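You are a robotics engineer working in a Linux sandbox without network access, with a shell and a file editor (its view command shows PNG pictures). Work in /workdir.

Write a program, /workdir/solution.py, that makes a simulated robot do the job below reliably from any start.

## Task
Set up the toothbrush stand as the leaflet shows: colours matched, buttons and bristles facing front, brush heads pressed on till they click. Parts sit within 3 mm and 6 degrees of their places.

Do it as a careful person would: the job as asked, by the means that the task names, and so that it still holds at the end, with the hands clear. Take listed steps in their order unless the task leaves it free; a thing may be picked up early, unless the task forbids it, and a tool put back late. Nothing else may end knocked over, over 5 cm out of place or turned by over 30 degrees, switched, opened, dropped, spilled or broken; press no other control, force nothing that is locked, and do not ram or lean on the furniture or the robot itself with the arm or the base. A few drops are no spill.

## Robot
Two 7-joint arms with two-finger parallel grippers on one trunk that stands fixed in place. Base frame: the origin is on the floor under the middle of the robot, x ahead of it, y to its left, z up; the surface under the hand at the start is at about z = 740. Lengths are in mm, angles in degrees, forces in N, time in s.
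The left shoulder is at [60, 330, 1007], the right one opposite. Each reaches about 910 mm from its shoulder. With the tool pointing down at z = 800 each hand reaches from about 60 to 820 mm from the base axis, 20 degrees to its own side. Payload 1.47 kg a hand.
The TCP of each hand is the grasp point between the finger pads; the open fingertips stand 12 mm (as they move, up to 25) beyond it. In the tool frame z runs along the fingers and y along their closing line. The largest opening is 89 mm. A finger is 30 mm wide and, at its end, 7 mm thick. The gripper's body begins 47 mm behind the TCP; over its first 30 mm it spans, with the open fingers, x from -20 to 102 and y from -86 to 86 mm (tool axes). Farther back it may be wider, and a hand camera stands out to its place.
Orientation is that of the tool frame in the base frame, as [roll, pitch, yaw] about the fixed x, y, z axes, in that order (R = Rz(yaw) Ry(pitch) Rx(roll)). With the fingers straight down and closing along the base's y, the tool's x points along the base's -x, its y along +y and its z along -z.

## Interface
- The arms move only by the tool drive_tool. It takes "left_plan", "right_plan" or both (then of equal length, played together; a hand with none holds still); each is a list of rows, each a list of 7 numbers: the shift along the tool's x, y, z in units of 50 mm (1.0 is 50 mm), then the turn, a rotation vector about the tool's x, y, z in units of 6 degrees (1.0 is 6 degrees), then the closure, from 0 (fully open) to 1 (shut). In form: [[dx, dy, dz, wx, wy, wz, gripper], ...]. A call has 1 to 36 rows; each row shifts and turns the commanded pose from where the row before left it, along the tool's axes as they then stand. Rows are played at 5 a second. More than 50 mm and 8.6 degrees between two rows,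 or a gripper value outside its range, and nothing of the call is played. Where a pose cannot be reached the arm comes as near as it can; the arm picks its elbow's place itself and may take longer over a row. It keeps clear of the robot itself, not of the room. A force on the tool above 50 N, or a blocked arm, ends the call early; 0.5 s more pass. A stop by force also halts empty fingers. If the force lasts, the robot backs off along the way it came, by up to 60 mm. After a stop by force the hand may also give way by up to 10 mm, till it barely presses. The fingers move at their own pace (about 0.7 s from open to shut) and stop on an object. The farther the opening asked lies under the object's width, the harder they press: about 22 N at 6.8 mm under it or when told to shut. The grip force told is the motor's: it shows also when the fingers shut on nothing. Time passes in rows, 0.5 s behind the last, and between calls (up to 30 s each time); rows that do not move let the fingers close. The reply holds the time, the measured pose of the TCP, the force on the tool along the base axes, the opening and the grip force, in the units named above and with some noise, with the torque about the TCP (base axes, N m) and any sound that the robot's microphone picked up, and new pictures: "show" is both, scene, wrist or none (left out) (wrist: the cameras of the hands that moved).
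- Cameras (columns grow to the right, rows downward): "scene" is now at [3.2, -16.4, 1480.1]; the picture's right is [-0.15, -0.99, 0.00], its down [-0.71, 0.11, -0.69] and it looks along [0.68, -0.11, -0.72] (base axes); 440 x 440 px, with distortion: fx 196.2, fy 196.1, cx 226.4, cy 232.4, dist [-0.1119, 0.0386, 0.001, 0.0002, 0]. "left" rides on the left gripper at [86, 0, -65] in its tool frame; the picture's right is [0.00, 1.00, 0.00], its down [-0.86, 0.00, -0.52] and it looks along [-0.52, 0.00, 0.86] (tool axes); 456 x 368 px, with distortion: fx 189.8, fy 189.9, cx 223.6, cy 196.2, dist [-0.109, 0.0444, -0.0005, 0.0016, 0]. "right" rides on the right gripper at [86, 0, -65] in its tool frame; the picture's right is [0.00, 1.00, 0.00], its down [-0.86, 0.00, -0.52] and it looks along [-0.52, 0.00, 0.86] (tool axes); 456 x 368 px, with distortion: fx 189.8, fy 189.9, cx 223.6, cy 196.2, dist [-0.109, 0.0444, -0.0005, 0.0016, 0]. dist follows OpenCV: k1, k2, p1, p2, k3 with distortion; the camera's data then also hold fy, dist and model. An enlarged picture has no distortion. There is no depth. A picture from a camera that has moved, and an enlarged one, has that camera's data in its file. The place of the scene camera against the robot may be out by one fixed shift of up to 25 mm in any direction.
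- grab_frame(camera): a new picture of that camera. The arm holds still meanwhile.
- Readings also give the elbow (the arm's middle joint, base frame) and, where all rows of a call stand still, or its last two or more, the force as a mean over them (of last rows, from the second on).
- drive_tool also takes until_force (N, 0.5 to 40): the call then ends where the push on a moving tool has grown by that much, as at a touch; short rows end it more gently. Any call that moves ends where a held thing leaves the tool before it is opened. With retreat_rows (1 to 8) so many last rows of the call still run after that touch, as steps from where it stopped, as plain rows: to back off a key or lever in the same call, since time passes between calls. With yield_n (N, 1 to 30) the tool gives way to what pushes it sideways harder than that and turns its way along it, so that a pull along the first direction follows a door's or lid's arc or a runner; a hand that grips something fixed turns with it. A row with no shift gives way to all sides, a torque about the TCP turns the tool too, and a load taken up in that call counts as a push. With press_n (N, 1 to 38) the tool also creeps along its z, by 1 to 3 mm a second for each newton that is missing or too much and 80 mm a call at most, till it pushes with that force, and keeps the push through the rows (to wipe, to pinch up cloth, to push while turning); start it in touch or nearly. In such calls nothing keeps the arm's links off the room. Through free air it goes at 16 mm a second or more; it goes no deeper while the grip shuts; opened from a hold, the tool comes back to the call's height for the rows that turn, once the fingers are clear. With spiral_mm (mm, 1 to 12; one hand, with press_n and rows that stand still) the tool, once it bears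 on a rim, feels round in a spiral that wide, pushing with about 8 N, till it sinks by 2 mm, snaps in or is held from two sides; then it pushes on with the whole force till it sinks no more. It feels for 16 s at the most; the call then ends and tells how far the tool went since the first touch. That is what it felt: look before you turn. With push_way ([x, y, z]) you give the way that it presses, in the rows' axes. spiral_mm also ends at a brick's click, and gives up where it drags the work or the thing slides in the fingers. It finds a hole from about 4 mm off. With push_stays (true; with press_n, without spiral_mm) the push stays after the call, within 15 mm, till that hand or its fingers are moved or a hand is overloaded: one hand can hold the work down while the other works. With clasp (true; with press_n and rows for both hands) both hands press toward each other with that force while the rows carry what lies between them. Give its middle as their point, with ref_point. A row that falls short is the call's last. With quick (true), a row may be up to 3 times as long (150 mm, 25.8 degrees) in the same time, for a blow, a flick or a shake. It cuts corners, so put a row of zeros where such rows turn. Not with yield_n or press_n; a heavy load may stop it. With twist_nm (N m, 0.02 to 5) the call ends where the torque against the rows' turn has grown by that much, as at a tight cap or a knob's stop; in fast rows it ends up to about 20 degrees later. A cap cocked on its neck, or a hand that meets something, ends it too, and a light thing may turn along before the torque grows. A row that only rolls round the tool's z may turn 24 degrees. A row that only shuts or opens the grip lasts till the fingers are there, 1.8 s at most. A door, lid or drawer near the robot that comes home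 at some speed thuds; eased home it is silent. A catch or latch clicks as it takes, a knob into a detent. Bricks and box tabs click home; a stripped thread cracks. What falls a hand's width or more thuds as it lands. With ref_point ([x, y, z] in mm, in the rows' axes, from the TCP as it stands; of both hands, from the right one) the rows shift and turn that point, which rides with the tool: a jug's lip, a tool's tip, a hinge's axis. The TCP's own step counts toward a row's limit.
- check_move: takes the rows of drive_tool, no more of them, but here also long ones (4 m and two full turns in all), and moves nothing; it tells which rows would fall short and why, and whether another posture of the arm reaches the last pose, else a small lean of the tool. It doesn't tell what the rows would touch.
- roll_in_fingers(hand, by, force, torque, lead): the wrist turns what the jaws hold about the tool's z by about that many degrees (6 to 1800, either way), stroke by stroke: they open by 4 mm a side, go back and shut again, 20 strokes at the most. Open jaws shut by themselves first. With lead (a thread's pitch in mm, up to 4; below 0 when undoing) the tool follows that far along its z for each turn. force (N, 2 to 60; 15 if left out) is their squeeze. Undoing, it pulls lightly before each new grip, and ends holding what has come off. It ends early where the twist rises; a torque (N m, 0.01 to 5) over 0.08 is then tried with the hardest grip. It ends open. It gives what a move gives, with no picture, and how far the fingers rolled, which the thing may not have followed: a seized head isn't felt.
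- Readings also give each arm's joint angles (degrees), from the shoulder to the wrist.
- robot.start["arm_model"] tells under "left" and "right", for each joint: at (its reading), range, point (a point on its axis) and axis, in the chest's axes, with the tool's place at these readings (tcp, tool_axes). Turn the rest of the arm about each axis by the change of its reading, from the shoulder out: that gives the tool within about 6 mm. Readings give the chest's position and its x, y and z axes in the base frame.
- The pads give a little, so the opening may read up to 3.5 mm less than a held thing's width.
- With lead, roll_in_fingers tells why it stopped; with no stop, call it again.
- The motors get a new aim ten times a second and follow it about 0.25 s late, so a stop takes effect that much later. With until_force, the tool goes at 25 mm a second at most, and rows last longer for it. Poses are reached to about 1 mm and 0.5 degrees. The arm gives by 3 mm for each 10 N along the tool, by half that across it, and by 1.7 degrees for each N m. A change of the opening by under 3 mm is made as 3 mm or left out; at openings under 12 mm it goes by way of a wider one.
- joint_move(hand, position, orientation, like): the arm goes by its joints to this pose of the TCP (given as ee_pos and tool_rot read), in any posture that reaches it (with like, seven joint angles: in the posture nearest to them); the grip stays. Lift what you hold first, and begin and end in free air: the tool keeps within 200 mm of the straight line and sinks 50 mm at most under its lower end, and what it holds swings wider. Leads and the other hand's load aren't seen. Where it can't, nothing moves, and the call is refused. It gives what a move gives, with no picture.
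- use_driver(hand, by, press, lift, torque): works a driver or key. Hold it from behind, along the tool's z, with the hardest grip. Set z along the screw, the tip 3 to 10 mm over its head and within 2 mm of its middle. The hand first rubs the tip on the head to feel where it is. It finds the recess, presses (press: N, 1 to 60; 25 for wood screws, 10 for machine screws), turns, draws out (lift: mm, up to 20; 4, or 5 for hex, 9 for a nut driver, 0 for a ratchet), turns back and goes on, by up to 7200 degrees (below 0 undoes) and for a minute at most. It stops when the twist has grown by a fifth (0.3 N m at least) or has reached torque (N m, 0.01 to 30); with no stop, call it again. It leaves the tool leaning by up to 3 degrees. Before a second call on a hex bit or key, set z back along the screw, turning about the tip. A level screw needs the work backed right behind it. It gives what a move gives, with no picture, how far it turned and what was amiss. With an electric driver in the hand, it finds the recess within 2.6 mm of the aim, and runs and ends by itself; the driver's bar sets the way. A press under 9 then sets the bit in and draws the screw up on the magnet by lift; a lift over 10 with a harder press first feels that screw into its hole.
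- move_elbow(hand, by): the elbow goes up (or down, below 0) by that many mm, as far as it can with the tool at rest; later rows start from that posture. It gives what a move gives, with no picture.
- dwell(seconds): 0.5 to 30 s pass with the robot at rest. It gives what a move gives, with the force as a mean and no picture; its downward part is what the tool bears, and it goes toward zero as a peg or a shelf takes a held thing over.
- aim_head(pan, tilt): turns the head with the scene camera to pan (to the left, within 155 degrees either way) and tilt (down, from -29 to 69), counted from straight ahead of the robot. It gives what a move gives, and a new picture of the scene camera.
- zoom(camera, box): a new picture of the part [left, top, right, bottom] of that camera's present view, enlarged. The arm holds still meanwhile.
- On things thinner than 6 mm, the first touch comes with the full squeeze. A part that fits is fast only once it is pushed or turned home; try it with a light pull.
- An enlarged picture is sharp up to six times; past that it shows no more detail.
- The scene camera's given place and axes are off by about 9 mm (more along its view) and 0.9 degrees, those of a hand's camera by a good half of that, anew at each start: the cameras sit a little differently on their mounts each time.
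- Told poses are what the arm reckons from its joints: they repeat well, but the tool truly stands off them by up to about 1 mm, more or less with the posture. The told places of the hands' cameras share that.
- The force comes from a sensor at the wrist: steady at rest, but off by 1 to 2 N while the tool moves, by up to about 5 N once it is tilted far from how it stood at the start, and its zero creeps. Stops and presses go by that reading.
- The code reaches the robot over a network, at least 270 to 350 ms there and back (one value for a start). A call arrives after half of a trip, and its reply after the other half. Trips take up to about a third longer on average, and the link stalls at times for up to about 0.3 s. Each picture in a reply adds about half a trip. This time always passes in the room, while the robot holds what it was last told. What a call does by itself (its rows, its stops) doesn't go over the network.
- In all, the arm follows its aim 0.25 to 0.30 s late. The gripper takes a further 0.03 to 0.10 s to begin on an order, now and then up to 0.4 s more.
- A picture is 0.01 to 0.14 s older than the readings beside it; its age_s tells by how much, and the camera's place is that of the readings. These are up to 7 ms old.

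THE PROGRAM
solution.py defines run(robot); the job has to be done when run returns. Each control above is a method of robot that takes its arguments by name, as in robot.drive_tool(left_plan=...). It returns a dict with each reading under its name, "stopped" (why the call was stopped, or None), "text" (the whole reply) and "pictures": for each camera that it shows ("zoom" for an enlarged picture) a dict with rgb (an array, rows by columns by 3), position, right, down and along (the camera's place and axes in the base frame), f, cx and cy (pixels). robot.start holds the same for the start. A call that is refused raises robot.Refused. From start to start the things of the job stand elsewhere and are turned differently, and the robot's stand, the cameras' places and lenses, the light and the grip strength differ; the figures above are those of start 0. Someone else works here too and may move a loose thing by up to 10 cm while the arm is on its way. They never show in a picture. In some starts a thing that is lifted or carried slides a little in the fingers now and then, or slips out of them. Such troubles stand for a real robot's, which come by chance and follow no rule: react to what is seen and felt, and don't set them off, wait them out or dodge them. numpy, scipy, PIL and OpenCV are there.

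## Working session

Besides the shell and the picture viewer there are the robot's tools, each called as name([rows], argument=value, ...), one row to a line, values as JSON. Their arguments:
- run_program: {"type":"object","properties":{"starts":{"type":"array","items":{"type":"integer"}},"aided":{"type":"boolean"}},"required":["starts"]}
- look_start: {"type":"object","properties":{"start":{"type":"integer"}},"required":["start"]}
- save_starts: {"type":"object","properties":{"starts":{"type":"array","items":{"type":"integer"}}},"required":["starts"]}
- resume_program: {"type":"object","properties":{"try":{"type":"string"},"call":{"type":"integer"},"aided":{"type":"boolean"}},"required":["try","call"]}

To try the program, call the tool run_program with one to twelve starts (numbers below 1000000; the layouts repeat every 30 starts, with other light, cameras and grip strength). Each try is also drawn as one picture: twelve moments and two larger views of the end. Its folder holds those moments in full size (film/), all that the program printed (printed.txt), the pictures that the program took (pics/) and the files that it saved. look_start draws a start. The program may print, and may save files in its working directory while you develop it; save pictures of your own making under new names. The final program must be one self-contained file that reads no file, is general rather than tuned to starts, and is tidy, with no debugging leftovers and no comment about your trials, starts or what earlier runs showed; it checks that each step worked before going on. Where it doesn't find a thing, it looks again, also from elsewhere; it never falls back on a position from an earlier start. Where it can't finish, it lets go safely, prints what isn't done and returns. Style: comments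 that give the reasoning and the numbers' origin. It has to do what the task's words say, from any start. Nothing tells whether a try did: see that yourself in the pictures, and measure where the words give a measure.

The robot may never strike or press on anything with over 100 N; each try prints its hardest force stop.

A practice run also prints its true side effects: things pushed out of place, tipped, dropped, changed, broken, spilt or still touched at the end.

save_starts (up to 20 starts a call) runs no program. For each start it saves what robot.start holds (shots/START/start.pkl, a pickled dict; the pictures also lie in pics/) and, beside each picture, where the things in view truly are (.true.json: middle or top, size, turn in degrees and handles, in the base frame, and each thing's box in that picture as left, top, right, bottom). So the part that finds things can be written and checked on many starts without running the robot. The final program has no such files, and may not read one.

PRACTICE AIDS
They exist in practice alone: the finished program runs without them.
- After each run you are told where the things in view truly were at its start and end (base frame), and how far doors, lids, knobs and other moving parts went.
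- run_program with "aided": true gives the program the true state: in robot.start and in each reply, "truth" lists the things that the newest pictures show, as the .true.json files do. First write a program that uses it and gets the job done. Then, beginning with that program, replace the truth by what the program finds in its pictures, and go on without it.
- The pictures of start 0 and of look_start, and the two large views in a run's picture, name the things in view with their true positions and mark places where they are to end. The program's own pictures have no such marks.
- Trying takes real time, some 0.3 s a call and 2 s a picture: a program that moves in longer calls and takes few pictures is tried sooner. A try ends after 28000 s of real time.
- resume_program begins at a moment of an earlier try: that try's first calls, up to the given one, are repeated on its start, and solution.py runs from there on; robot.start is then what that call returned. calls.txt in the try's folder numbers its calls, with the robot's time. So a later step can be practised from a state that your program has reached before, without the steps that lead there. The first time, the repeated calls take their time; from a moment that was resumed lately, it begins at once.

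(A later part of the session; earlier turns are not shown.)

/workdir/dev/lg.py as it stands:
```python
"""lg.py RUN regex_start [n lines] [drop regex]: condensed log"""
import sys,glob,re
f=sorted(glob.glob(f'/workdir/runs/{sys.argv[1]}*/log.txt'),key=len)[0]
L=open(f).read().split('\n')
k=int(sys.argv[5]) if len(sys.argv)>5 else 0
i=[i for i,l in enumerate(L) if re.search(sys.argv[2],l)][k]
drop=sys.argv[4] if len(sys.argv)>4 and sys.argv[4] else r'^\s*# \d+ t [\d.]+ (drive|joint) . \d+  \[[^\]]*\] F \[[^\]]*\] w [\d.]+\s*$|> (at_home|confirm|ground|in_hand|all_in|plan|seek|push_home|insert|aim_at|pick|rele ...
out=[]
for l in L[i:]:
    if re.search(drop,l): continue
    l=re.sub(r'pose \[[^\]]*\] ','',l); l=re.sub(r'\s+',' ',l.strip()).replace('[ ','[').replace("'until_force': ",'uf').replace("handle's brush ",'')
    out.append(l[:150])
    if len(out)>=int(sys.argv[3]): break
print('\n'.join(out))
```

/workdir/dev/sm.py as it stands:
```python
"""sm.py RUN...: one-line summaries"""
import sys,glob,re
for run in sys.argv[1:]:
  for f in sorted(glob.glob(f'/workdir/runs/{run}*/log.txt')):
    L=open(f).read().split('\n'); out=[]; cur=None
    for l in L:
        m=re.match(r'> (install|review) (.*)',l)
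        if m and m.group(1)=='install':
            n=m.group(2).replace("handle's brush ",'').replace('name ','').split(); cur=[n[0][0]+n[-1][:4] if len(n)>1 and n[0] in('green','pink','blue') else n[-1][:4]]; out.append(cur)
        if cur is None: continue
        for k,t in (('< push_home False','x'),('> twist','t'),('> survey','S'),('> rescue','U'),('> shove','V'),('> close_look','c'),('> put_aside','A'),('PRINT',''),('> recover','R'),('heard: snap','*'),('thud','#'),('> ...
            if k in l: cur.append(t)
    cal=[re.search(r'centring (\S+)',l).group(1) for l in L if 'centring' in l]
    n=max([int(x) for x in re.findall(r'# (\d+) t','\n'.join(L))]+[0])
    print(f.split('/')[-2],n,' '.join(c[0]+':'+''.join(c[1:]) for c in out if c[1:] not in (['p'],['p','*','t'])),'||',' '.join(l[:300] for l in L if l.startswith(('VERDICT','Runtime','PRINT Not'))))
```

run_program(starts=[31,33,36,38,40,43,44,60,62,67], aided=true)

```text
start 31: the program ran to its end; ended at 1130 s after 639 calls; force stops 0; side effects: none; picture: runs/024_start31/film.png
truly, at the start (base frame, mm): toothbrush handle middle [565.0, 262.0, 821.0], turned -110.0 degrees; name ring middle [372.0, 166.0, 754.0], turned -85.0 degrees; bristle hood middle [438.0, 278.0, 756.0], turned -146.0 degrees; toothbrush handle middle [572.0, 183.0, 821.0], turned -70.0 degrees; name ring middle [359.0, 326.0, 754.0], turned -85.0 degrees; bristle hood middle [460.0, 172.0, 756.0], turned 51.0 degrees; toothbrush handle middle [559.0, 342.0, 821.0], turned -55.0 degrees; name ring middle [366.0, 246.0, 754.0], turned -85.0 degrees; bristle hood middle [421.0, 331.0, 756.0], turned -85.0 degrees; drip pan middle [357.0, -338.0, 751.0], turned -83.0 degrees; mint paste tube middle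 [464.0, -236.0, 806.0], turned 63.0 degrees; sand timer middle [465.0, -329.0, 787.0], turned -169.0 degrees; rinsing beaker middle [515.0, -391.0, 782.0], turned -83.0 degrees; click-on brush head middle [487.0, 336.0, 780.0], turned -85.0 degrees; click-on brush head middle [493.0, 256.0, 780.0], turned -85.0 degrees; click-on brush head middle [500.0, 177.0, 780.0], turned -85.0 degrees
truly, at the end (base frame, mm): toothbrush handle middle [476.0, 38.0, 840.0], turned -90.0 degrees; name ring middle [476.0, 38.0, 895.0], turned -90.0 degrees; bristle hood middle [472.0, 38.0, 961.0], turned -88.0 degrees; toothbrush handle middle [476.0, -35.0, 840.0], turned -90.0 degrees; name ring middle [476.0, -35.0, 896.0], turned -135.0 degrees; bristle hood middle [472.0, -35.0, 961.0], turned 91.0 degrees; toothbrush handle middle [476.0, -107.0, 840.0], turned -89.0 degrees; name ring middle [476.0, -107.0, 896.0], turned -120.0 degrees; bristle hood middle [472.0, -107.0, 961.0], turned -87.0 degrees; drip pan middle [466.0, -34.0, 753.0], turned -90.0 degrees; mint paste tube middle [540.0, 51.0, 826.0], turned -90.0 degrees; sand timer middle [541.0, -9.0, 806.0], turned -139.0 degrees; rinsing beaker middle [540.0, -88.0, 819.0], turned -54.0 degrees; click-on brush head middle [474.0, -35.0, 934.0], turned -90.0 degrees; click-on brush head middle [474.0, -107.0, 934.0], turned -90.0 degrees; click-on brush head middle [474.0, 38.0, 934.0], turned -90.0 degrees
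The toothbrush stand is set up.

start 33: the program ran to its end; ended at 1047 s after 621 calls; force stops 0; side effects: none; picture: runs/024_start33/film.png
truly, at the start (base frame, mm): toothbrush handle middle [515.0, 405.0, 821.0], turned -115.0 degrees; name ring middle [315.0, 325.0, 754.0], turned -90.0 degrees; bristle hood middle [400.0, 433.0, 756.0], turned 51.0 degrees; toothbrush handle middle [515.0, 325.0, 821.0], turned -75.0 degrees; name ring middle [315.0, 485.0, 754.0], turned -90.0 degrees; bristle hood middle [377.0, 325.0, 756.0], turned -90.0 degrees; toothbrush handle middle [515.0, 485.0, 821.0], turned -60.0 degrees; name ring middle [315.0, 405.0, 754.0], turned -90.0 degrees; bristle hood middle [377.0, 485.0, 756.0], turned -90.0 degrees; drip pan middle [334.0, -175.0, 751.0], turned -90.0 degrees; mint paste tube middle [485.0, -95.0, 806.0], turned -90.0 degrees; sand timer middle [409.0, -195.0, 787.0], turned -112.0 degrees; rinsing beaker middle [485.0, -245.0, 782.0], turned -90.0 degrees; click-on brush head middle [443.0, 485.0, 780.0], turned -90.0 degrees; click-on brush head middle [443.0, 405.0, 780.0], turned -90.0 degrees; click-on brush head middle [443.0, 325.0, 780.0], turned -90.0 degrees
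truly, at the end (base frame, mm): toothbrush handle middle [426.0, 187.0, 840.0], turned -90.0 degrees; name ring middle [425.0, 187.0, 895.0], turned -105.0 degrees; bristle hood middle [422.0, 187.0, 961.0], turned 93.0 degrees; toothbrush handle middle [426.0, 115.0, 840.0], turned -89.0 degrees; name ring middle [427.0, 115.0, 895.0], turned -149.0 degrees; bristle hood middle [422.0, 115.0, 961.0], turned -87.0 degrees; toothbrush handle middle [426.0, 43.0, 840.0], turned -89.0 degrees; name ring middle [426.0, 42.0, 896.0], turned -148.0 degrees; bristle hood middle [423.0, 43.0, 961.0], turned -88.0 degrees; drip pan middle [416.0, 116.0, 753.0], turned -90.0 degrees; mint paste tube middle [490.0, 201.0, 826.0], turned -89.0 degrees; sand timer middle [490.0, 142.0, 806.0], turned -83.0 degrees; rinsing beaker middle [490.0, 62.0, 819.0], turned -58.0 degrees; click-on brush head middle [424.0, 187.0, 934.0], turned -90.0 degrees; click-on brush head middle [424.0, 115.0, 934.0], turned -91.0 degrees; click-on brush head middle [424.0, 43.0, 934.0], turned -91.0 degrees
The toothbrush stand is set up.

start 36: the program ran to its end; ended at 1800 s after 1016 calls; force stops 0; side effects: none; picture: runs/024_start36/film.png
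truly, at the start (base frame, mm): toothbrush handle middle [615.0, 355.0, 821.0], turned -115.0 degrees; name ring middle [415.0, 275.0, 754.0], turned -90.0 degrees; bristle hood middle [540.0, 399.0, 756.0], turned 104.0 degrees; toothbrush handle middle [615.0, 275.0, 821.0], turned -75.0 degrees; name ring middle [415.0, 435.0, 754.0], turned -90.0 degrees; bristle hood middle [491.0, 274.0, 756.0], turned -131.0 degrees; toothbrush handle middle [615.0, 435.0, 821.0], turned -60.0 degrees; name ring middle [415.0, 355.0, 754.0], turned -90.0 degrees; bristle hood middle [477.0, 435.0, 756.0], turned -90.0 degrees; drip pan middle [430.0, -214.0, 751.0], turned -96.0 degrees; mint paste tube middle [589.0, -151.0, 806.0], turned -96.0 degrees; sand timer middle [524.0, -166.0, 787.0], turned 97.0 degrees; rinsing beaker middle [523.0, -283.0, 782.0], turned 17.0 degrees; click-on brush head middle [543.0, 435.0, 780.0], turned -90.0 degrees; click-on brush head middle [543.0, 355.0, 780.0], turned -90.0 degrees; click-on brush head middle [543.0, 275.0, 780.0], turned -90.0 degrees
truly, at the end (base frame, mm): toothbrush handle middle [527.0, 137.0, 840.0], turned -90.0 degrees; name ring middle [526.0, 137.0, 896.0], turned -103.0 degrees; bristle hood middle [523.0, 136.0, 961.0], turned 91.0 degrees; toothbrush handle middle [526.0, 65.0, 840.0], turned -90.0 degrees; name ring middle [526.0, 65.0, 896.0], turned -135.0 degrees; bristle hood middle [523.0, 64.0, 961.0], turned -90.0 degrees; toothbrush handle middle [526.0, -6.0, 840.0], turned -90.0 degrees; name ring middle [483.0, 145.0, 743.0], turned -109.0 degrees; bristle hood middle [476.0, 435.0, 756.0], turned -90.0 degrees; drip pan middle [517.0, 66.0, 753.0], turned -90.0 degrees; mint paste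 tube middle [591.0, 151.0, 826.0], turned -89.0 degrees; sand timer middle [591.0, 92.0, 806.0], turned 119.0 degrees; rinsing beaker middle [591.0, 11.0, 819.0], turned 46.0 degrees; click-on brush head middle [525.0, 137.0, 934.0], turned -90.0 degrees; click-on brush head middle [524.0, 65.0, 934.0], turned -90.0 degrees; click-on brush head middle [542.0, 275.0, 780.0], turned -90.0 degrees
Not done: green name ring, green handle's brush head, green hood

start 38: the program ran to its end; ended at 1248 s after 704 calls; force stops 0; side effects: none; picture: runs/024_start38/film.png
truly, at the start (base frame, mm): toothbrush handle middle [565.0, 305.0, 821.0], turned -115.0 degrees; name ring middle [365.0, 225.0, 754.0], turned -90.0 degrees; bristle hood middle [500.0, 265.0, 756.0], turned -14.0 degrees; toothbrush handle middle [565.0, 225.0, 821.0], turned -75.0 degrees; name ring middle [365.0, 385.0, 754.0], turned -90.0 degrees; bristle hood middle [427.0, 225.0, 756.0], turned -90.0 degrees; toothbrush handle middle [565.0, 385.0, 821.0], turned -60.0 degrees; name ring middle [365.0, 305.0, 754.0], turned -90.0 degrees; bristle hood middle [427.0, 385.0, 756.0], turned -90.0 degrees; drip pan middle [360.0, -272.0, 751.0], turned -93.0 degrees; mint paste tube middle [537.0, -227.0, 806.0], turned 152.0 degrees; sand timer middle [469.0, -236.0, 787.0], turned 109.0 degrees; rinsing beaker middle [449.0, -319.0, 782.0], turned -13.0 degrees; click-on brush head middle [493.0, 385.0, 780.0], turned -90.0 degrees; click-on brush head middle [493.0, 305.0, 780.0], turned -90.0 degrees; click-on brush head middle [493.0, 225.0, 780.0], turned -90.0 degrees
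truly, at the end (base frame, mm): toothbrush handle middle [476.0, 87.0, 840.0], turned -90.0 degrees; name ring middle [476.0, 87.0, 895.0], turned -93.0 degrees; bristle hood middle [472.0, 87.0, 961.0], turned -89.0 degrees; toothbrush handle middle [476.0, 15.0, 840.0], turned -90.0 degrees; name ring middle [476.0, 15.0, 895.0], turned -136.0 degrees; bristle hood middle [472.0, 16.0, 961.0], turned -89.0 degrees; toothbrush handle middle [476.0, -57.0, 840.0], turned -90.0 degrees; name ring middle [476.0, -56.0, 895.0], turned -153.0 degrees; bristle hood middle [473.0, -57.0, 961.0], turned -90.0 degrees; drip pan middle [467.0, 15.0, 753.0], turned -90.0 degrees; mint paste tube middle [540.0, 101.0, 826.0], turned -90.0 degrees; sand timer middle [540.0, 41.0, 806.0], turned 97.0 degrees; rinsing beaker middle [540.0, -39.0, 819.0], turned 17.0 degrees; click-on brush head middle [474.0, 16.0, 934.0], turned -91.0 degrees; click-on brush head middle [474.0, -57.0, 934.0], turned -91.0 degrees; click-on brush head middle [474.0, 87.0, 934.0], turned -90.0 degrees
The toothbrush stand is set up.

start 40: the program ran to its end; ended at 1152 s after 663 calls; force stops 0; side effects: none; picture: runs/024_start40/film.png
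truly, at the start (base frame, mm): toothbrush handle middle [615.0, 205.0, 821.0], turned -115.0 degrees; name ring middle [415.0, 125.0, 754.0], turned -90.0 degrees; bristle hood middle [541.0, 165.0, 756.0], turned -68.0 degrees; toothbrush handle middle [615.0, 125.0, 821.0], turned -75.0 degrees; name ring middle [415.0, 285.0, 754.0], turned -90.0 degrees; bristle hood middle [477.0, 125.0, 756.0], turned -90.0 degrees; toothbrush handle middle [615.0, 285.0, 821.0], turned -60.0 degrees; name ring middle [415.0, 205.0, 754.0], turned -90.0 degrees; bristle hood middle [477.0, 285.0, 756.0], turned -90.0 degrees; drip pan middle [401.0, -373.0, 751.0], turned -87.0 degrees; mint paste tube middle [509.0, -284.0, 806.0], turned -134.0 degrees; sand timer middle [481.0, -366.0, 787.0], turned 30.0 degrees; rinsing beaker middle [555.0, -435.0, 782.0], turned -87.0 degrees; click-on brush head middle [543.0, 285.0, 780.0], turned -90.0 degrees; click-on brush head middle [543.0, 205.0, 780.0], turned -90.0 degrees; click-on brush head middle [543.0, 125.0, 780.0], turned -90.0 degrees
truly, at the end (base frame, mm): toothbrush handle middle [526.0, -13.0, 840.0], turned -91.0 degrees; name ring middle [526.0, -13.0, 896.0], turned -90.0 degrees; bristle hood middle [522.0, -13.0, 961.0], turned -90.0 degrees; toothbrush handle middle [526.0, -85.0, 840.0], turned -90.0 degrees; name ring middle [526.0, -85.0, 895.0], turned -118.0 degrees; bristle hood middle [523.0, -85.0, 961.0], turned -90.0 degrees; toothbrush handle middle [526.0, -157.0, 840.0], turned -89.0 degrees; name ring middle [527.0, -157.0, 895.0], turned -120.0 degrees; bristle hood middle [523.0, -157.0, 961.0], turned -90.0 degrees; drip pan middle [516.0, -84.0, 753.0], turned -90.0 degrees;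 mint paste tube middle [590.0, 2.0, 826.0], turned -90.0 degrees; sand timer middle [590.0, -59.0, 806.0], turned 60.0 degrees; rinsing beaker middle [591.0, -139.0, 819.0], turned -57.0 degrees; click-on brush head middle [524.0, -85.0, 934.0], turned -90.0 degrees; click-on brush head middle [524.0, -157.0, 934.0], turned -90.0 degrees; click-on brush head middle [524.0, -13.0, 934.0], turned -91.0 degrees
The toothbrush stand is set up.

start 43: the program ran to its end; ended at 1428 s after 756 calls; force stops 0; side effects: none; picture: runs/024_start43/film.png
truly, at the start (base frame, mm): toothbrush handle middle [615.0, 255.0, 821.0], turned -115.0 degrees; name ring middle [415.0, 175.0, 754.0], turned -90.0 degrees; bristle hood middle [505.0, 252.0, 756.0], turned -11.0 degrees; toothbrush handle middle [615.0, 175.0, 821.0], turned -75.0 degrees; name ring middle [415.0, 335.0, 754.0], turned -90.0 degrees; bristle hood middle [477.0, 175.0, 756.0], turned -90.0 degrees; toothbrush handle middle [615.0, 335.0, 821.0], turned -60.0 degrees; name ring middle [415.0, 255.0, 754.0], turned -90.0 degrees; bristle hood middle [477.0, 335.0, 756.0], turned -90.0 degrees; drip pan middle [434.0, -325.0, 751.0], turned -90.0 degrees; mint paste tube middle [596.0, -292.0, 806.0], turned 104.0 degrees; sand timer middle [553.0, -393.0, 787.0], turned -54.0 degrees; rinsing beaker middle [520.0, -274.0, 782.0], turned -88.0 degrees; click-on brush head middle [543.0, 335.0, 780.0], turned -90.0 degrees; click-on brush head middle [543.0, 255.0, 780.0], turned -90.0 degrees; click-on brush head middle [543.0, 175.0, 780.0], turned -90.0 degrees
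truly, at the end (base frame, mm): toothbrush handle middle [526.0, 37.0, 840.0], turned -91.0 degrees; name ring middle [525.0, 37.0, 896.0], turned -105.0 degrees; bristle hood middle [522.0, 36.0, 961.0], turned -90.0 degrees; toothbrush handle middle [526.0, -35.0, 840.0], turned -90.0 degrees; name ring middle [526.0, -35.0, 895.0], turned -135.0 degrees; bristle hood middle [522.0, -36.0, 961.0], turned -90.0 degrees; toothbrush handle middle [526.0, -107.0, 840.0], turned -90.0 degrees; name ring middle [526.0, -107.0, 896.0], turned -120.0 degrees; bristle hood middle [522.0, -107.0, 960.0], turned -89.0 degrees; drip pan middle [516.0, -35.0, 753.0], turned -90.0 degrees; mint paste tube middle [590.0, 51.0, 826.0], turned -90.0 degrees; sand timer middle [590.0, -10.0, 806.0], turned -15.0 degrees; rinsing beaker middle [591.0, -89.0, 819.0], turned -79.0 degrees; click-on brush head middle [524.0, 37.0, 934.0], turned -90.0 degrees; click-on brush head middle [524.0, -107.0, 934.0], turned -89.0 degrees; click-on brush head middle [524.0, -35.0, 934.0], turned -90.0 degrees
The toothbrush stand is set up.

start 44: the program ran to its end; ended at 1109 s after 662 calls; force stops 0; side effects: none; picture: runs/024_start44/film.png
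truly, at the start (base frame, mm): toothbrush handle middle [565.0, 355.0, 821.0], turned -115.0 degrees; name ring middle [365.0, 275.0, 754.0], turned -90.0 degrees; bristle hood middle [430.0, 328.0, 756.0], turned 136.0 degrees; toothbrush handle middle [565.0, 275.0, 821.0], turned -75.0 degrees; name ring middle [365.0, 435.0, 754.0], turned -90.0 degrees; bristle hood middle [427.0, 275.0, 756.0], turned -90.0 degrees; toothbrush handle middle [565.0, 435.0, 821.0], turned -60.0 degrees; name ring middle [365.0, 355.0, 754.0], turned -90.0 degrees; bristle hood middle [427.0, 435.0, 756.0], turned -90.0 degrees; drip pan middle [364.0, -212.0, 751.0], turned -96.0 degrees; mint paste tube middle [523.0, -149.0, 806.0], turned -96.0 degrees; sand timer middle [475.0, -161.0, 787.0], turned 176.0 degrees; rinsing beaker middle [480.0, -287.0, 782.0], turned 134.0 degrees; click-on brush head middle [493.0, 435.0, 780.0], turned -90.0 degrees; click-on brush head middle [493.0, 355.0, 780.0], turned -90.0 degrees; click-on brush head middle [493.0, 275.0, 780.0], turned -90.0 degrees
truly, at the end (base frame, mm): toothbrush handle middle [476.0, 137.0, 840.0], turned -91.0 degrees; name ring middle [476.0, 138.0, 896.0], turned -105.0 degrees; bristle hood middle [472.0, 138.0, 961.0], turned 90.0 degrees; toothbrush handle middle [476.0, 66.0, 840.0], turned -90.0 degrees; name ring middle [476.0, 66.0, 895.0], turned -118.0 degrees; bristle hood middle [472.0, 66.0, 961.0], turned -91.0 degrees; toothbrush handle middle [476.0, -7.0, 840.0], turned -88.0 degrees; name ring middle [475.0, -7.0, 896.0], turned -132.0 degrees; bristle hood middle [472.0, -8.0, 961.0], turned -88.0 degrees; drip pan middle [466.0, 66.0, 753.0], turned -90.0 degrees; mint paste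 tube middle [540.0, 152.0, 826.0], turned -89.0 degrees; sand timer middle [540.0, 92.0, 806.0], turned -155.0 degrees; rinsing beaker middle [540.0, 12.0, 819.0], turned 166.0 degrees; click-on brush head middle [474.0, 137.0, 934.0], turned -91.0 degrees; click-on brush head middle [474.0, 66.0, 934.0], turned -91.0 degrees; click-on brush head middle [474.0, -7.0, 935.0], turned -90.0 degrees
The toothbrush stand is set up.

start 60: the program ran to its end; ended at 1352 s after 762 calls; force stops 0; side effects: none; picture: runs/024_start60/film.png
truly, at the start (base frame, mm): toothbrush handle middle [674.0, 262.0, 821.0], turned -114.0 degrees; name ring middle [475.0, 178.0, 754.0], turned -89.0 degrees; bristle hood middle [509.0, 267.0, 756.0], turned 112.0 degrees; toothbrush handle middle [675.0, 182.0, 821.0], turned -74.0 degrees; name ring middle [473.0, 338.0, 754.0], turned -89.0 degrees; bristle hood middle [565.0, 157.0, 756.0], turned 101.0 degrees; toothbrush handle middle [673.0, 342.0, 821.0], turned -59.0 degrees; name ring middle [474.0, 258.0, 754.0], turned -89.0 degrees; bristle hood middle [535.0, 339.0, 756.0], turned -89.0 degrees; drip pan middle [484.0, -325.0, 751.0], turned -90.0 degrees; mint paste tube middle [637.0, -288.0, 806.0], turned -144.0 degrees; sand timer middle [575.0, -256.0, 787.0], turned -84.0 degrees; rinsing beaker middle [635.0, -395.0, 782.0], turned -90.0 degrees; click-on brush head middle [601.0, 341.0, 780.0], turned -89.0 degrees; click-on brush head middle [602.0, 261.0, 780.0], turned -89.0 degrees; click-on brush head middle [603.0, 181.0, 780.0], turned -89.0 degrees
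truly, at the end (base frame, mm): toothbrush handle middle [576.0, 36.0, 840.0], turned -89.0 degrees; name ring middle [576.0, 36.0, 895.0], turned -87.0 degrees; bristle hood middle [572.0, 36.0, 961.0], turned 90.0 degrees; toothbrush handle middle [576.0, -35.0, 840.0], turned -89.0 degrees; name ring middle [576.0, -35.0, 896.0], turned -119.0 degrees; bristle hood middle [573.0, -35.0, 961.0], turned 90.0 degrees; toothbrush handle middle [577.0, -107.0, 840.0], turned -88.0 degrees; name ring middle [577.0, -107.0, 896.0], turned -119.0 degrees; bristle hood middle [573.0, -107.0, 960.0], turned -89.0 degrees; drip pan middle [567.0, -36.0, 753.0], turned -90.0 degrees; mint paste tube middle [640.0, 51.0, 826.0], turned -89.0 degrees; sand timer middle [641.0, -9.0, 806.0], turned -69.0 degrees; rinsing beaker middle [641.0, -89.0, 819.0], turned -59.0 degrees; click-on brush head middle [574.0, 36.0, 934.0], turned -89.0 degrees; click-on brush head middle [575.0, -107.0, 934.0], turned -89.0 degrees; click-on brush head middle [574.0, -35.0, 934.0], turned -90.0 degrees
The toothbrush stand is set up.

start 62: the program ran to its end; ended at 1288 s after 725 calls; force stops 0; side effects: none; picture: runs/024_start62/film.png
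truly, at the start (base frame, mm): toothbrush handle middle [576.0, 258.0, 821.0], turned -116.0 degrees; name ring middle [375.0, 181.0, 754.0], turned -91.0 degrees; bristle hood middle [471.0, 224.0, 756.0], turned 76.0 degrees; toothbrush handle middle [575.0, 178.0, 821.0], turned -76.0 degrees; name ring middle [377.0, 341.0, 754.0], turned -91.0 degrees; bristle hood middle [465.0, 167.0, 756.0], turned -13.0 degrees; toothbrush handle middle [577.0, 338.0, 821.0], turned -61.0 degrees; name ring middle [376.0, 261.0, 754.0], turned -91.0 degrees; bristle hood middle [439.0, 340.0, 756.0], turned -91.0 degrees; drip pan middle [373.0, -317.0, 751.0], turned -93.0 degrees; mint paste tube middle [477.0, -242.0, 806.0], turned -131.0 degrees; sand timer middle [449.0, -355.0, 787.0], turned 63.0 degrees; rinsing beaker middle [520.0, -395.0, 782.0], turned -93.0 degrees; click-on brush head middle [505.0, 339.0, 780.0], turned -91.0 degrees; click-on brush head middle [504.0, 259.0, 780.0], turned -91.0 degrees; click-on brush head middle [503.0, 179.0, 780.0], turned -91.0 degrees
truly, at the end (base frame, mm): toothbrush handle middle [476.0, 38.0, 840.0], turned -90.0 degrees; name ring middle [476.0, 37.0, 896.0], turned -105.0 degrees; bristle hood middle [472.0, 37.0, 961.0], turned 90.0 degrees; toothbrush handle middle [476.0, -35.0, 840.0], turned -90.0 degrees; name ring middle [476.0, -35.0, 895.0], turned -121.0 degrees; bristle hood middle [472.0, -35.0, 961.0], turned -90.0 degrees; toothbrush handle middle [476.0, -107.0, 840.0], turned -90.0 degrees; name ring middle [476.0, -107.0, 896.0], turned -119.0 degrees; bristle hood middle [472.0, -107.0, 960.0], turned -89.0 degrees; drip pan middle [467.0, -34.0, 753.0], turned -90.0 degrees; mint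 paste tube middle [540.0, 51.0, 826.0], turned -89.0 degrees; sand timer middle [541.0, -8.0, 806.0], turned 82.0 degrees; rinsing beaker middle [540.0, -88.0, 819.0], turned -63.0 degrees; click-on brush head middle [474.0, 38.0, 934.0], turned -90.0 degrees; click-on brush head middle [474.0, -107.0, 934.0], turned -90.0 degrees; click-on brush head middle [474.0, -35.0, 934.0], turned -90.0 degrees
The toothbrush stand is set up.

start 67: the program ran to its end; ended at 1328 s after 769 calls; force stops 0; side effects: none; picture: runs/024_start67/film.png
truly, at the start (base frame, mm): toothbrush handle middle [565.0, 405.0, 821.0], turned -115.0 degrees; name ring middle [365.0, 325.0, 754.0], turned -90.0 degrees; bristle hood middle [502.0, 363.0, 756.0], turned -78.0 degrees; toothbrush handle middle [565.0, 325.0, 821.0], turned -75.0 degrees; name ring middle [365.0, 485.0, 754.0], turned -90.0 degrees; bristle hood middle [524.0, 293.0, 756.0], turned 57.0 degrees; toothbrush handle middle [565.0, 485.0, 821.0], turned -60.0 degrees; name ring middle [365.0, 405.0, 754.0], turned -90.0 degrees; bristle hood middle [427.0, 485.0, 756.0], turned -90.0 degrees; drip pan middle [382.0, -178.0, 751.0], turned -89.0 degrees; mint paste tube middle [532.0, -96.0, 806.0], turned -89.0 degrees; sand timer middle [533.0, -171.0, 787.0], turned -89.0 degrees; rinsing beaker middle [534.0, -246.0, 782.0], turned -89.0 degrees; click-on brush head middle [493.0, 485.0, 780.0], turned -90.0 degrees; click-on brush head middle [493.0, 405.0, 780.0], turned -90.0 degrees; click-on brush head middle [493.0, 325.0, 780.0], turned -90.0 degrees
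truly, at the end (base frame, mm): toothbrush handle middle [476.0, 187.0, 840.0], turned -89.0 degrees; name ring middle [476.0, 187.0, 896.0], turned 60.0 degrees; bristle hood middle [473.0, 187.0, 961.0], turned -88.0 degrees; toothbrush handle middle [477.0, 114.0, 840.0], turned -90.0 degrees; name ring middle [477.0, 114.0, 896.0], turned -149.0 degrees; bristle hood middle [473.0, 114.0, 961.0], turned 91.0 degrees; toothbrush handle middle [477.0, 43.0, 840.0], turned -90.0 degrees; name ring middle [477.0, 43.0, 896.0], turned -136.0 degrees; bristle hood middle [473.0, 42.0, 961.0], turned -89.0 degrees; drip pan middle [465.0, 115.0, 753.0], turned -90.0 degrees; mint paste tube middle [540.0, 201.0, 826.0], turned -90.0 degrees; sand timer middle [541.0, 141.0, 806.0], turned -59.0 degrees; rinsing beaker middle [542.0, 61.0, 819.0], turned -59.0 degrees; click-on brush head middle [474.0, 187.0, 934.0], turned -89.0 degrees; click-on brush head middle [475.0, 114.0, 934.0], turned -89.0 degrees; click-on brush head middle [475.0, 43.0, 934.0], turned -90.0 degrees
The toothbrush stand is set up.
```

```bash
cd /workdir/dev; python3 sm.py 024 | cut -c1-420; D='^\s*# \d+ t [\d.]+ (drive|joint) . \d+  \[[^\]]*\] F \[[^\]]*\] w [\d.]+\s*$|> (at_home|confirm|ground|in_hand|all_in|plan|seek|push_home|insert|aim_at|pick|release|approach|recover)|< (all_in|approach True|push_home|at_home|plan |rescue|pick R|survey|find)|^\s*fit|drive . 2. .uf3|view'; python3 lg.py 024_start36 'DEV DROP green name' 60 "$D" | cut -c1-170
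```

```text
024_start31 638 phand:pDRScp gring:px bring:px phood:pD#RScUpUpcp bhood:pRcRScpR || VERDICT OK
024_start33 620 pan:pDRScp beak:pDRScp bhand:ppt phood:pDRScSRcp bhood:pR || VERDICT OK
024_start36 1015 time:pDRScp bhand:ppt gring:pD#RScpRcpRcpRcRUVRcRScRUVRcR pring:SSpx phood:pD#RScUVRcUpUpcp bhood:pD#RScpx gring:cRRRRRRRR gring:RRRRRRRRR || PRINT Not done: green name ring, green handle's brush head, green hood VERDICT green name ring [-1. 72.  0.] yaw 0 tilt 0; green handle's brush head [-1. 72. -0.] yaw 0 tilt 0; green hood [ 0. 71.  0.] yaw 0 tilt 1
024_start38 703 pan:pxx time:pDRScUpUpcp bhand:pRScp gring:pD#RScp pring:px bring:pD#RScp ghead:pDRScp*t bhood:pR || VERDICT green name ring [ 0.  1. -0.] yaw 0 tilt 180
024_start40 662 bhand:pDRScUpcp gring:SpDRScp pring:cpD#RScpx ghood:pD#RScp bhood:pR || VERDICT OK
024_start43 755 tube:pDRSScUpRcUpRcUVRcUpcp time:cUpcp phand:pDRAScp bhand:pDRScUpUpcp bhood:pR || VERDICT OK
024_start44 661 time:pDRScp beak:pDRScp pring:pD#RScpxxxxxxxxx bhood:pDRScpR || VERDICT pink name ring [-0.  0. -0.] yaw 0 tilt 180
024_start60 761 pan:pxxxx tube:pDRAScUpUpcp ghand:pDRScpRScp bhand:pt ghood:pDRScp phood:RScp bhood:pDRScpR || VERDICT green hood [-0.  0. -1.] yaw 1 tilt 5
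024_start62 724 tube:pRScp time:pDRScp bhand:pDRScUpRScUpcp pring:pDRScp phead:pDRScp*t phood:pxx bhood:pR || VERDICT OK
024_start67 768 pan:RScpx bhand:pDRAScUpcpptptpt bring:pDRScpRcp phead:pDRScp*t phood:pD#RScp bhood:pR || VERDICT blue name ring [-0.  0.  1.] yaw 0 tilt 180
DEV DROP green name ring row 19 of 30
# 291 t 516.4 drive l 26 [495.7 93.7 967.4] F [0.2 0.1 -0.3] w 0.0 heard: thud
PRINT green name ring: the held thing left the tool
> find green name ring
> survey -31.08 29.91 0
< seek None yaw 0.0 f0.84 mine-true [-0.85 -1.49 0.25] dyaw 23.0 tilt 0
> close_look green name ring
< seek None yaw -0.0 f0.96 mine-true [-0.62 -0.68 0.17] dyaw 23.0 tilt 0
< confirm True yaw -0.0 f0.95 mine-true [-0.61 -0.68 0.14] dyaw 23.0 tilt 0
# 317 t 569.1 drive l 3 {uf6} [471.1 146.5 791.5] F [0.5 -0.9 -0.1] w 32.8
< confirm True yaw -0.0 f0.96 mine-true [-0.99 -0.51 0.68] dyaw 23.0 tilt 0
< ground None yaw -0.0 f0.96 mine-true [0.83 -0.44 -0.47] dyaw 23.0 tilt 0
# 321 t 572.7 drive l 5 {uf4} [472.1 146. 781. ] F [-0.4 -0.8 0.1] w 32.8 stopped in row 4
PRINT green name ring: the fingers met something
> close_look green name ring
< seek None yaw -0.0 f0.93 mine-true [-0.79 -0.51 0.22] dyaw 23.0 tilt 0
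< seek None yaw -0.0 f0.93 mine-true [-0.79 -0.51 0.22] dyaw 23.0 tilt 0 cpu 1.6
< seek None yaw -0.0 f0.93 mine-true [-0.79 -0.51 0.22] dyaw 23.0 tilt 0 cpu 3.0
< confirm True yaw -0.0 f0.93 mine-true [-0.77 -0.5 0.18] dyaw 23.0 tilt 0
< close_look None cpu 5.1
# 338 t 609.0 drive l 3 {uf6} [471.6 147.1 792.6] F [0.2 -0.6 0. ] w 32.8
< confirm True yaw -0.0 f0.96 mine-true [-1.2 -0.45 0.49] dyaw 23.0 tilt 0
< ground None yaw -0.0 f0.96 mine-true [0.28 -0.4 -0.47] dyaw 23.0 tilt 0
# 342 t 613.1 drive l 5 {uf4} [472.2 146.8 774.5] F [0.6 -0.6 0. ] w 32.8 stopped in row 5
PRINT green name ring: the fingers met something
> close_look green name ring
< seek None yaw 0.0 f0.95 mine-true [-0.7 -0.55 0.58] dyaw 23.0 tilt 0
< seek None yaw 0.0 f0.95 mine-true [-0.7 -0.55 0.58] dyaw 23.0 tilt 0 cpu 1.6
< seek None yaw 0.0 f0.95 mine-true [-0.7 -0.55 0.58] dyaw 23.0 tilt 0 cpu 3.1
< confirm True yaw 0.0 f0.95 mine-true [-0.69 -0.55 0.56] dyaw 23.0 tilt 0
< close_look None cpu 5.1
# 359 t 649.4 drive l 3 {uf6} [471.1 146.5 792.4] F [0.1 -0.7 -0.3] w 32.8
< confirm True yaw 0.0 f0.96 mine-true [-1.15 -0.58 0.67] dyaw 23.0 tilt 0
< ground None yaw -0.0 f0.96 mine-true [0.62 -0.49 -0.47] dyaw 23.0 tilt 0
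# 363 t 653.3 drive l 5 {uf4} [472.5 147.2 770.3] F [0.6 -0.5 -0.1] w 32.8
PRINT green name ring: the fingers closed on something else
> close_look green name ring
< seek None yaw 0.0 f0.93 mine-true [-0.77 -0.95 0.3 ] dyaw 19.0 tilt 0
< seek None yaw 0.0 f0.93 mine-true [-0.77 -0.95 0.3 ] dyaw 19.0 tilt 0 cpu 1.5
< seek None yaw 0.0 f0.93 mine-true [-0.77 -0.95 0.3 ] dyaw 19.0 tilt 0 cpu 2.9
< confirm True yaw 0.0 f0.93 mine-true [-0.77 -0.95 0.28] dyaw 19.0 tilt 0
< close_look None cpu 4.9
PRINT green name ring: no grip suits both its place and its seat
> rescue green name ring
> shove green name ring left
# 381 t 703.6 drive l 7 {uf4} [462.9 113.6 771.1] F [0. -0.2 -0.1] w 0.0
# 382 t 708.9 drive l 22 {uf4} [462.8 179.9 771.2] F [0.2 -0.5 -0.7] w 0.0
> close_look green name ring
< seek None yaw 0.0 f0.00 mine-true [-0.64 65.05 0.37] dyaw 19.0 tilt 0
< seek None yaw 0.0 f0.00 mine-true [-0.64 65.05 0.37] dyaw 19.0 tilt 0
< seek None yaw 0.0 f0.00 mine-true [-0.64 65.05 0.37] dyaw 19.0 tilt 0
< close_look RAISED Setback('it is no longer where it was')
PRINT green name ring: it is no longer where it was
> find green name ring
> survey -43.37 146.71 0
< confirm True yaw 0.0 f0.88 mine-true [-0.94 -0.87 -0.74] dyaw 0.0 tilt 0
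< confirm True yaw -1.7 f0.76 mine-true [-0.57 -0.72 0.25] dyaw -1.7 tilt 0
< confirm True yaw -0.8 f0.69 mine-true [-0.79 -0.68 0.32] dyaw -0.8 tilt 0
< confirm True yaw 138.8 f0.78 mine-true [-0.92 -1. -0.61] dyaw 179.8 tilt 0
< seek None yaw -0.0 f0.88 mine-true [-0.94 -1.32 0.2 ] dyaw 19.0 tilt 0
```

```bash
cd /workdir/dev; D='^\s*# \d+ t [\d.]+ (drive|joint) . \d+  \[[^\]]*\] F \[[^\]]*\] w [\d.]+\s*$|> (at_home|confirm|ground|in_hand|all_in|plan|seek|push_home|insert|aim_at|pick|release|approach|recover)|< (all_in|approach True|push_home|plan |rescue|pick R|survey|find|seek)|^\s*fit|view'; python3 lg.py 024_start36 'install green name' 14 "$D" 1| cut -c1-170; echo; python3 lg.py 024_start44 'DEV DROP pink name' 40 "$D" | cut -c1-150; echo;  python3 lg.py 024_start67 'DEV DROP blue handle' 75 "$D" | cut -c1-150 | tail -52; grep -A4 "close_look green name" ../runs/024_start38/log.txt | grep view; grep -A8 "close_look blue name" ../runs/024_start38/log.txt | grep view
```

```text
> install green name ring
> close_look green name ring
< confirm True yaw 0.0 f0.91 mine-true [-1.07 -0.81 0.86] dyaw 19.0 tilt 0
< close_look None cpu 3.1
< at_home False off seat [-48.29 150.99 -151.22 0.21 -0.01 1.75] | off home [-43.77 152.86 -151.64 0. -0. 0.03]
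# 779 t 1454.0 drive l 3 {uf6} [473.6 145.6 797.7] F [-0.5 0.8 1.1] w 33.5 stopped in row 3
< approach RAISED Setback("stopped in row 3 (left hand): the force on the tool changed by as much as was asked; the commanded pose now lies on the row
PRINT green name ring: stopped in row 3 (left hand): the force on the tool changed by as much as was asked; the commanded pose now lies on the row's l
> look_at_stand left
< look_at_stand v176 [526.19 64.75 781. -0. -0. 0.02]
< at_home False off seat [-48.73 149.58 -151.22 0.21 -0.01 1.7 ] | off home [-44.25 151.46 -151.64 0. -0. -0.02]
# 790 t 1471.4 drive l 3 {uf6} [473.9 145.4 797.4] F [0.4 -0.3 0.4] w 33.5 stopped in row 3
< approach RAISED Setback("stopped in row 3 (left hand): the force on the tool changed by as much as was asked; the commanded pose now lies on the row
PRINT green name ring: stopped in row 3 (left hand): the force on the tool changed by as much as was asked; the commanded pose now lies on the row's l

DEV DROP pink name ring row 6 of 30
# 321 t 551.2 drive l 13 [364.4 435.1 967.7] F [0.3 0.4 -0.1] w 0.0 heard: thud
PRINT pink name ring: the held thing left the tool
> find pink name ring
> survey -90.00 368.97 0
< confirm True yaw 1.6 f0.81 mine-true [1.22 1.38 0.28] dyaw 1.6 tilt 0
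< confirm True yaw 0.1 f0.85 mine-true [1.03 1.42 1.03] dyaw 0.1 tilt 0
< confirm True yaw 0.5 f0.83 mine-true [1.04 1.3 -0.57] dyaw 0.5 tilt 0
< confirm True yaw 46.8 f0.88 mine-true [1.16 1.4 -0.96] dyaw -179.2 tilt 0
> close_look pink name ring
< confirm True yaw 0.0 f0.81 mine-true [1.52 0.53 0.64] dyaw -35.0 tilt 180
< close_look None cpu 3.6
< at_home False off seat [-96.83 376.1 -148.2 0.05 0.01 0.01] | off home [-96.46 376.31 -147.88 -0. 0. -0.05]
< confirm True yaw 0.0 f0.99 mine-true [2.81 -0.04 1.75] dyaw -35.0 tilt 180
< ground None yaw 0.0 f0.99 mine-true [1.03 0.01 -0.47] dyaw -35.0 tilt 180
# 350 t 597.5 drive l 5 {uf4} [378.8 441.4 769.3] F [0.4 0. 0.5] w 32.7
< pick None held [0.06 -0. 25.37 -179.9 -0.31 -0.01]
< in_hand True held [0.11 -0.14 24.74 -179.84 -0.31 -0.03] mine-true [-2.15 3.23 -3.73] dyaw -19.7 tilt 173
< aim_at_seat [477.35 65.81 918.38 166.44 -68.09 -0.04]
# 358 t 612.9 drive l 29 {uf3.0} [477.5 65.6 939.2] F [0.1 0.1 0.6] w 18.9 stopped in row 10
# 359 t 614.4 drive l 24 {uf3.0} [477. 66.1 939.1] F [0.3 0.1 0.5] w 18.9 stopped in row 3
< in_hand True held [0.46 -0.08 24.34 -179.85 -0.32 -0.22] mine-true [-1.84 2.91 -3.24] dyaw -19.8 tilt 174
< aim_at_seat [477.18 66.31 917.98 166.36 -68.23 0.14]
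# 365 t 622.1 drive l 29 {uf3.0} [476.2 66.6 939.2] F [0.1 0.1 0.5] w 18.9 stopped in row 9
# 366 t 623.6 drive l 24 {uf3.0} [475.8 66.4 939.2] F [0.3 0.3 0.5] w 18.9 stopped in row 4
# 371 t 630.5 drive l 29 {uf3.0} [477.5 65.6 939.1] F [-0.1 0.3 0.4] w 18.9 stopped in row 8
# 372 t 632.0 drive l 24 {uf3.0} [477.1 65.3 939.1] F [0.3 0.1 0.3] w 18.9 stopped in row 4
# 377 t 638.6 drive l 29 {uf3.0} [476. 65.9 939. ] F [0.3 0. 0.4] w 18.9 stopped in row 7
# 378 t 640.2 drive l 24 {uf3.0} [476. 65.7 939. ] F [0.2 0.1 0.3] w 18.9 stopped in row 4
# 383 t 647.1 drive l 29 {uf3.0} [477.4 67.4 939.1] F [-0.2 0.6 0.4] w 18.9 stopped in row 8
# 384 t 648.7 drive l 24 {uf3.0} [477.3 67.3 939.1] F [0.4 0.2 0.3] w 18.9 stopped in row 4
< in_hand True held [0.45 -0.07 24.56 -179.86 -0.32 -0.16] mine-true [-1.57 3.32 -3.21] dyaw -19.8 tilt 174
< aim_at_seat [477.49 66.3 918.2 166.39 -68.24 0.08]
# 390 t 656.2 drive l 29 {uf3.0} [475.5 66.1 939. ] F [0.2 0. 0.4] w 18.9 stopped in row 9
# 391 t 657.7 drive l 24 {uf3.0} [475.7 66.5 939.1] F [0.2 0.3 0.7] w 18.9 stopped in row 3
# 396 t 664.4 drive l 29 {uf3.0} [478.2 66.3 939.3] F [0.1 0.4 0.8] w 18.9 stopped in row 8
# 397 t 666.0 drive l 24 {uf3.0} [477.9 66.1 939.3] F [0.3 0.4 0.3] w 18.9 stopped in row 4
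# 402 t 672.9 drive l 29 {uf3.0} [477. 68.1 939.3] F [0. 0.4 0.9] w 18.9 stopped in row 9
# 403 t 674.4 drive l 24 {uf3.0} [476.6 67.9 939.3] F [0.2 0.5 0.7] w 18.9 stopped in row 4
# 408 t 681.4 drive l 29 {uf3.0} [476.5 64. 939.1] F [0.3 0.3 0.5] w 18.9 stopped in row 9

< pick None held [39.98 -0.08 61.7 -3.53 -134.9 1.4 ]
> set_down right
< in_hand True held [39.09 -0.28 60.83 -3.8 -134.9 1.27] mine-true [-0.07 -0.59 2. ] dyaw -101.4 tilt 2
# 293 t 541.4 drive r 4 {uf4} [360.6 123.3 818.5] F [-0.1 -0.2 -0.5] w 26.0
# 294 t 543.7 drive r 36 {uf2.5} [360.9 123.4 813.7] F [-0.3 -0.2 0.5] w 26.0 stopped in row 7
< confirm True yaw -39.0 f0.71 mine-true [-0.77 -0.01 0.71] dyaw -101.0 tilt 0
> close_look blue handle
< confirm True yaw -43.6 f0.70 mine-true [-0.09 -0.2 0.09] dyaw -105.6 tilt 0
< confirm True yaw -118.9 f0.68 mine-true [0.47 -0.13 0.04] dyaw 179.1 tilt 0
< at_home False off seat [-103.5 -75.44 -22.96 0.01 0.01 -119.33] | off home [-103.5 -75.44 -22.96 0.01 0.01 -119.33]
< confirm True yaw -120.2 f0.79 mine-true [1.75 -0.04 1.08] dyaw 177.8 tilt 0
< ground None yaw -124.4 f0.79 mine-true [1.25 -0.46 0.01] dyaw 173.6 tilt 0
# 315 t 581.4 drive r 20 {uf4} [375.4 110.8 857.2] F [0. -0.1 0.4] w 39.6
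< pick None held [14.71 -0.19 115.81 -29.93 -169.55 1.91]
< in_hand True held [14.71 -0.19 115.81 -29.93 -169.55 1.91] mine-true [-0.33 -1.21 -0.4 ] dyaw 174.0 tilt 0
< aim_at_seat [476.05 185.93 879.72 29.33 169.65 -1.87]
# 323 t 598.8 drive r 23 {uf4.0} [474.9 186.3 880.6] F [0. 0. 0.8] w 25.6 stopped in row 23
< confirm True yaw 12.7 f0.72 mine-true [0.62 -0.87 -0.05] dyaw -174.3 tilt 0
> check blue handle
< confirm True yaw 15.7 f0.63 mine-true [0.71 -1.07 -0.15] dyaw -171.3 tilt 0
< confirm True yaw 16.6 f0.63 mine-true [0.71 -1.07 -0.15] dyaw -170.4 tilt 0
< at_home False off seat [-0.02 -0.37 -0.15 0.22 -0.04 16.17] | off home [-0.02 -0.37 -0.15 0.22 -0.04 16.17]
< confirm True yaw 25.5 f0.65 mine-true [0.59 -1.2 -0.15] dyaw -161.5 tilt 0
< confirm True yaw 36.8 f0.72 mine-true [0.77 -1.27 -0.29] dyaw -150.2 tilt 0
< at_home False off seat [-0.03 -0.4 -0.29 0.23 -0.09 36.38] | off home [-0.03 -0.4 -0.29 0.23 -0.09 36.38]
< at_home False off seat [-0.03 -0.4 -0.29 0.23 -0.09 36.38] | off home [-0.03 -0.4 -0.29 0.23 -0.09 36.38]
< confirm True yaw 30.1 f0.68 mine-true [0.73 -0.66 -0.67] dyaw -156.9 tilt 0
< ground None yaw 30.1 f0.68 mine-true [0.73 -0.66 -0.67] dyaw -156.9 tilt 0
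# 343 t 626.5 drive l 19 {uf4} [477.1 186. 876.9] F [0.4 -0.1 0.2] w 39.6
< pick None held [-0.1 -0.27 115.44 -30.95 177.25 0.23]
> twist left blue handle
< confirm True yaw -7.6 f0.67 mine-true [1.55 -1.07 -0.77] dyaw -164.6 tilt 0
> check blue handle
< confirm True yaw -8.4 f0.65 mine-true [1.7 -1.39 -0.04] dyaw -165.4 tilt 0
< confirm True yaw -9.9 f0.65 mine-true [1.69 -1.38 -0.04] dyaw -166.9 tilt 0
< at_home False off seat [-0.03 -0.08 -0.04 0.08 0. -10.39] | off home [-0.03 -0.08 -0.04 0.08 0. -10.39]
< confirm True yaw -9.0 f0.69 mine-true [1.39 -1.37 0.28] dyaw -166.0 tilt 0
< confirm True yaw -12.7 f0.68 mine-true [1.42 -1.3 0.25] dyaw -169.7 tilt 0
< at_home False off seat [-0.15 -0.06 0.26 0.06 -0.11 -13.17] | off home [-0.15 -0.06 0.26 0.06 -0.11 -13.17]
< at_home False off seat [-0.15 -0.06 0.26 0.06 -0.11 -13.17] | off home [-0.15 -0.06 0.26 0.06 -0.11 -13.17]
< confirm True yaw -23.3 f0.69 mine-true [1.65 -1.19 -0.77] dyaw 179.7 tilt 0
< ground None yaw -23.3 f0.69 mine-true [1.65 -1.19 -0.77] dyaw 179.7 tilt 0
# 364 t 653.4 drive l 20 {uf4} [477.9 186.4 876.4] F [0.5 0.1 -0.1] w 39.6
< pick None held [-14.58 0.08 113.95 -44.72 166.53 -3.13]
> twist left blue handle
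< confirm True yaw -9.5 f0.71 mine-true [0.51 -1.08 -0.57] dyaw 169.5 tilt 0
> check blue handle
< confirm True yaw -6.9 f0.66 mine-true [0.7 -1.29 -0.03] dyaw 172.1 tilt 0
< confirm True yaw -5.5 f0.66 mine-true [0.71 -1.31 -0.04] dyaw 173.5 tilt 0
< at_home False off seat [-0.01 -0.01 -0.04 0.05 0. -5.98] | off home [-0.01 -0.01 -0.04 0.05 0. -5.98]
< confirm True yaw -19.9 f0.67 mine-true [0.28 -1.14 0.3 ] dyaw 159.1 tilt 0
< confirm True yaw -39.7 f0.73 mine-true [0.43 -1.01 0.29] dyaw 139.3 tilt 0
    view 80 call 371
    view 81 call 374
    view 97 call 452
    view 98 call 455
    view 99 call 458
```

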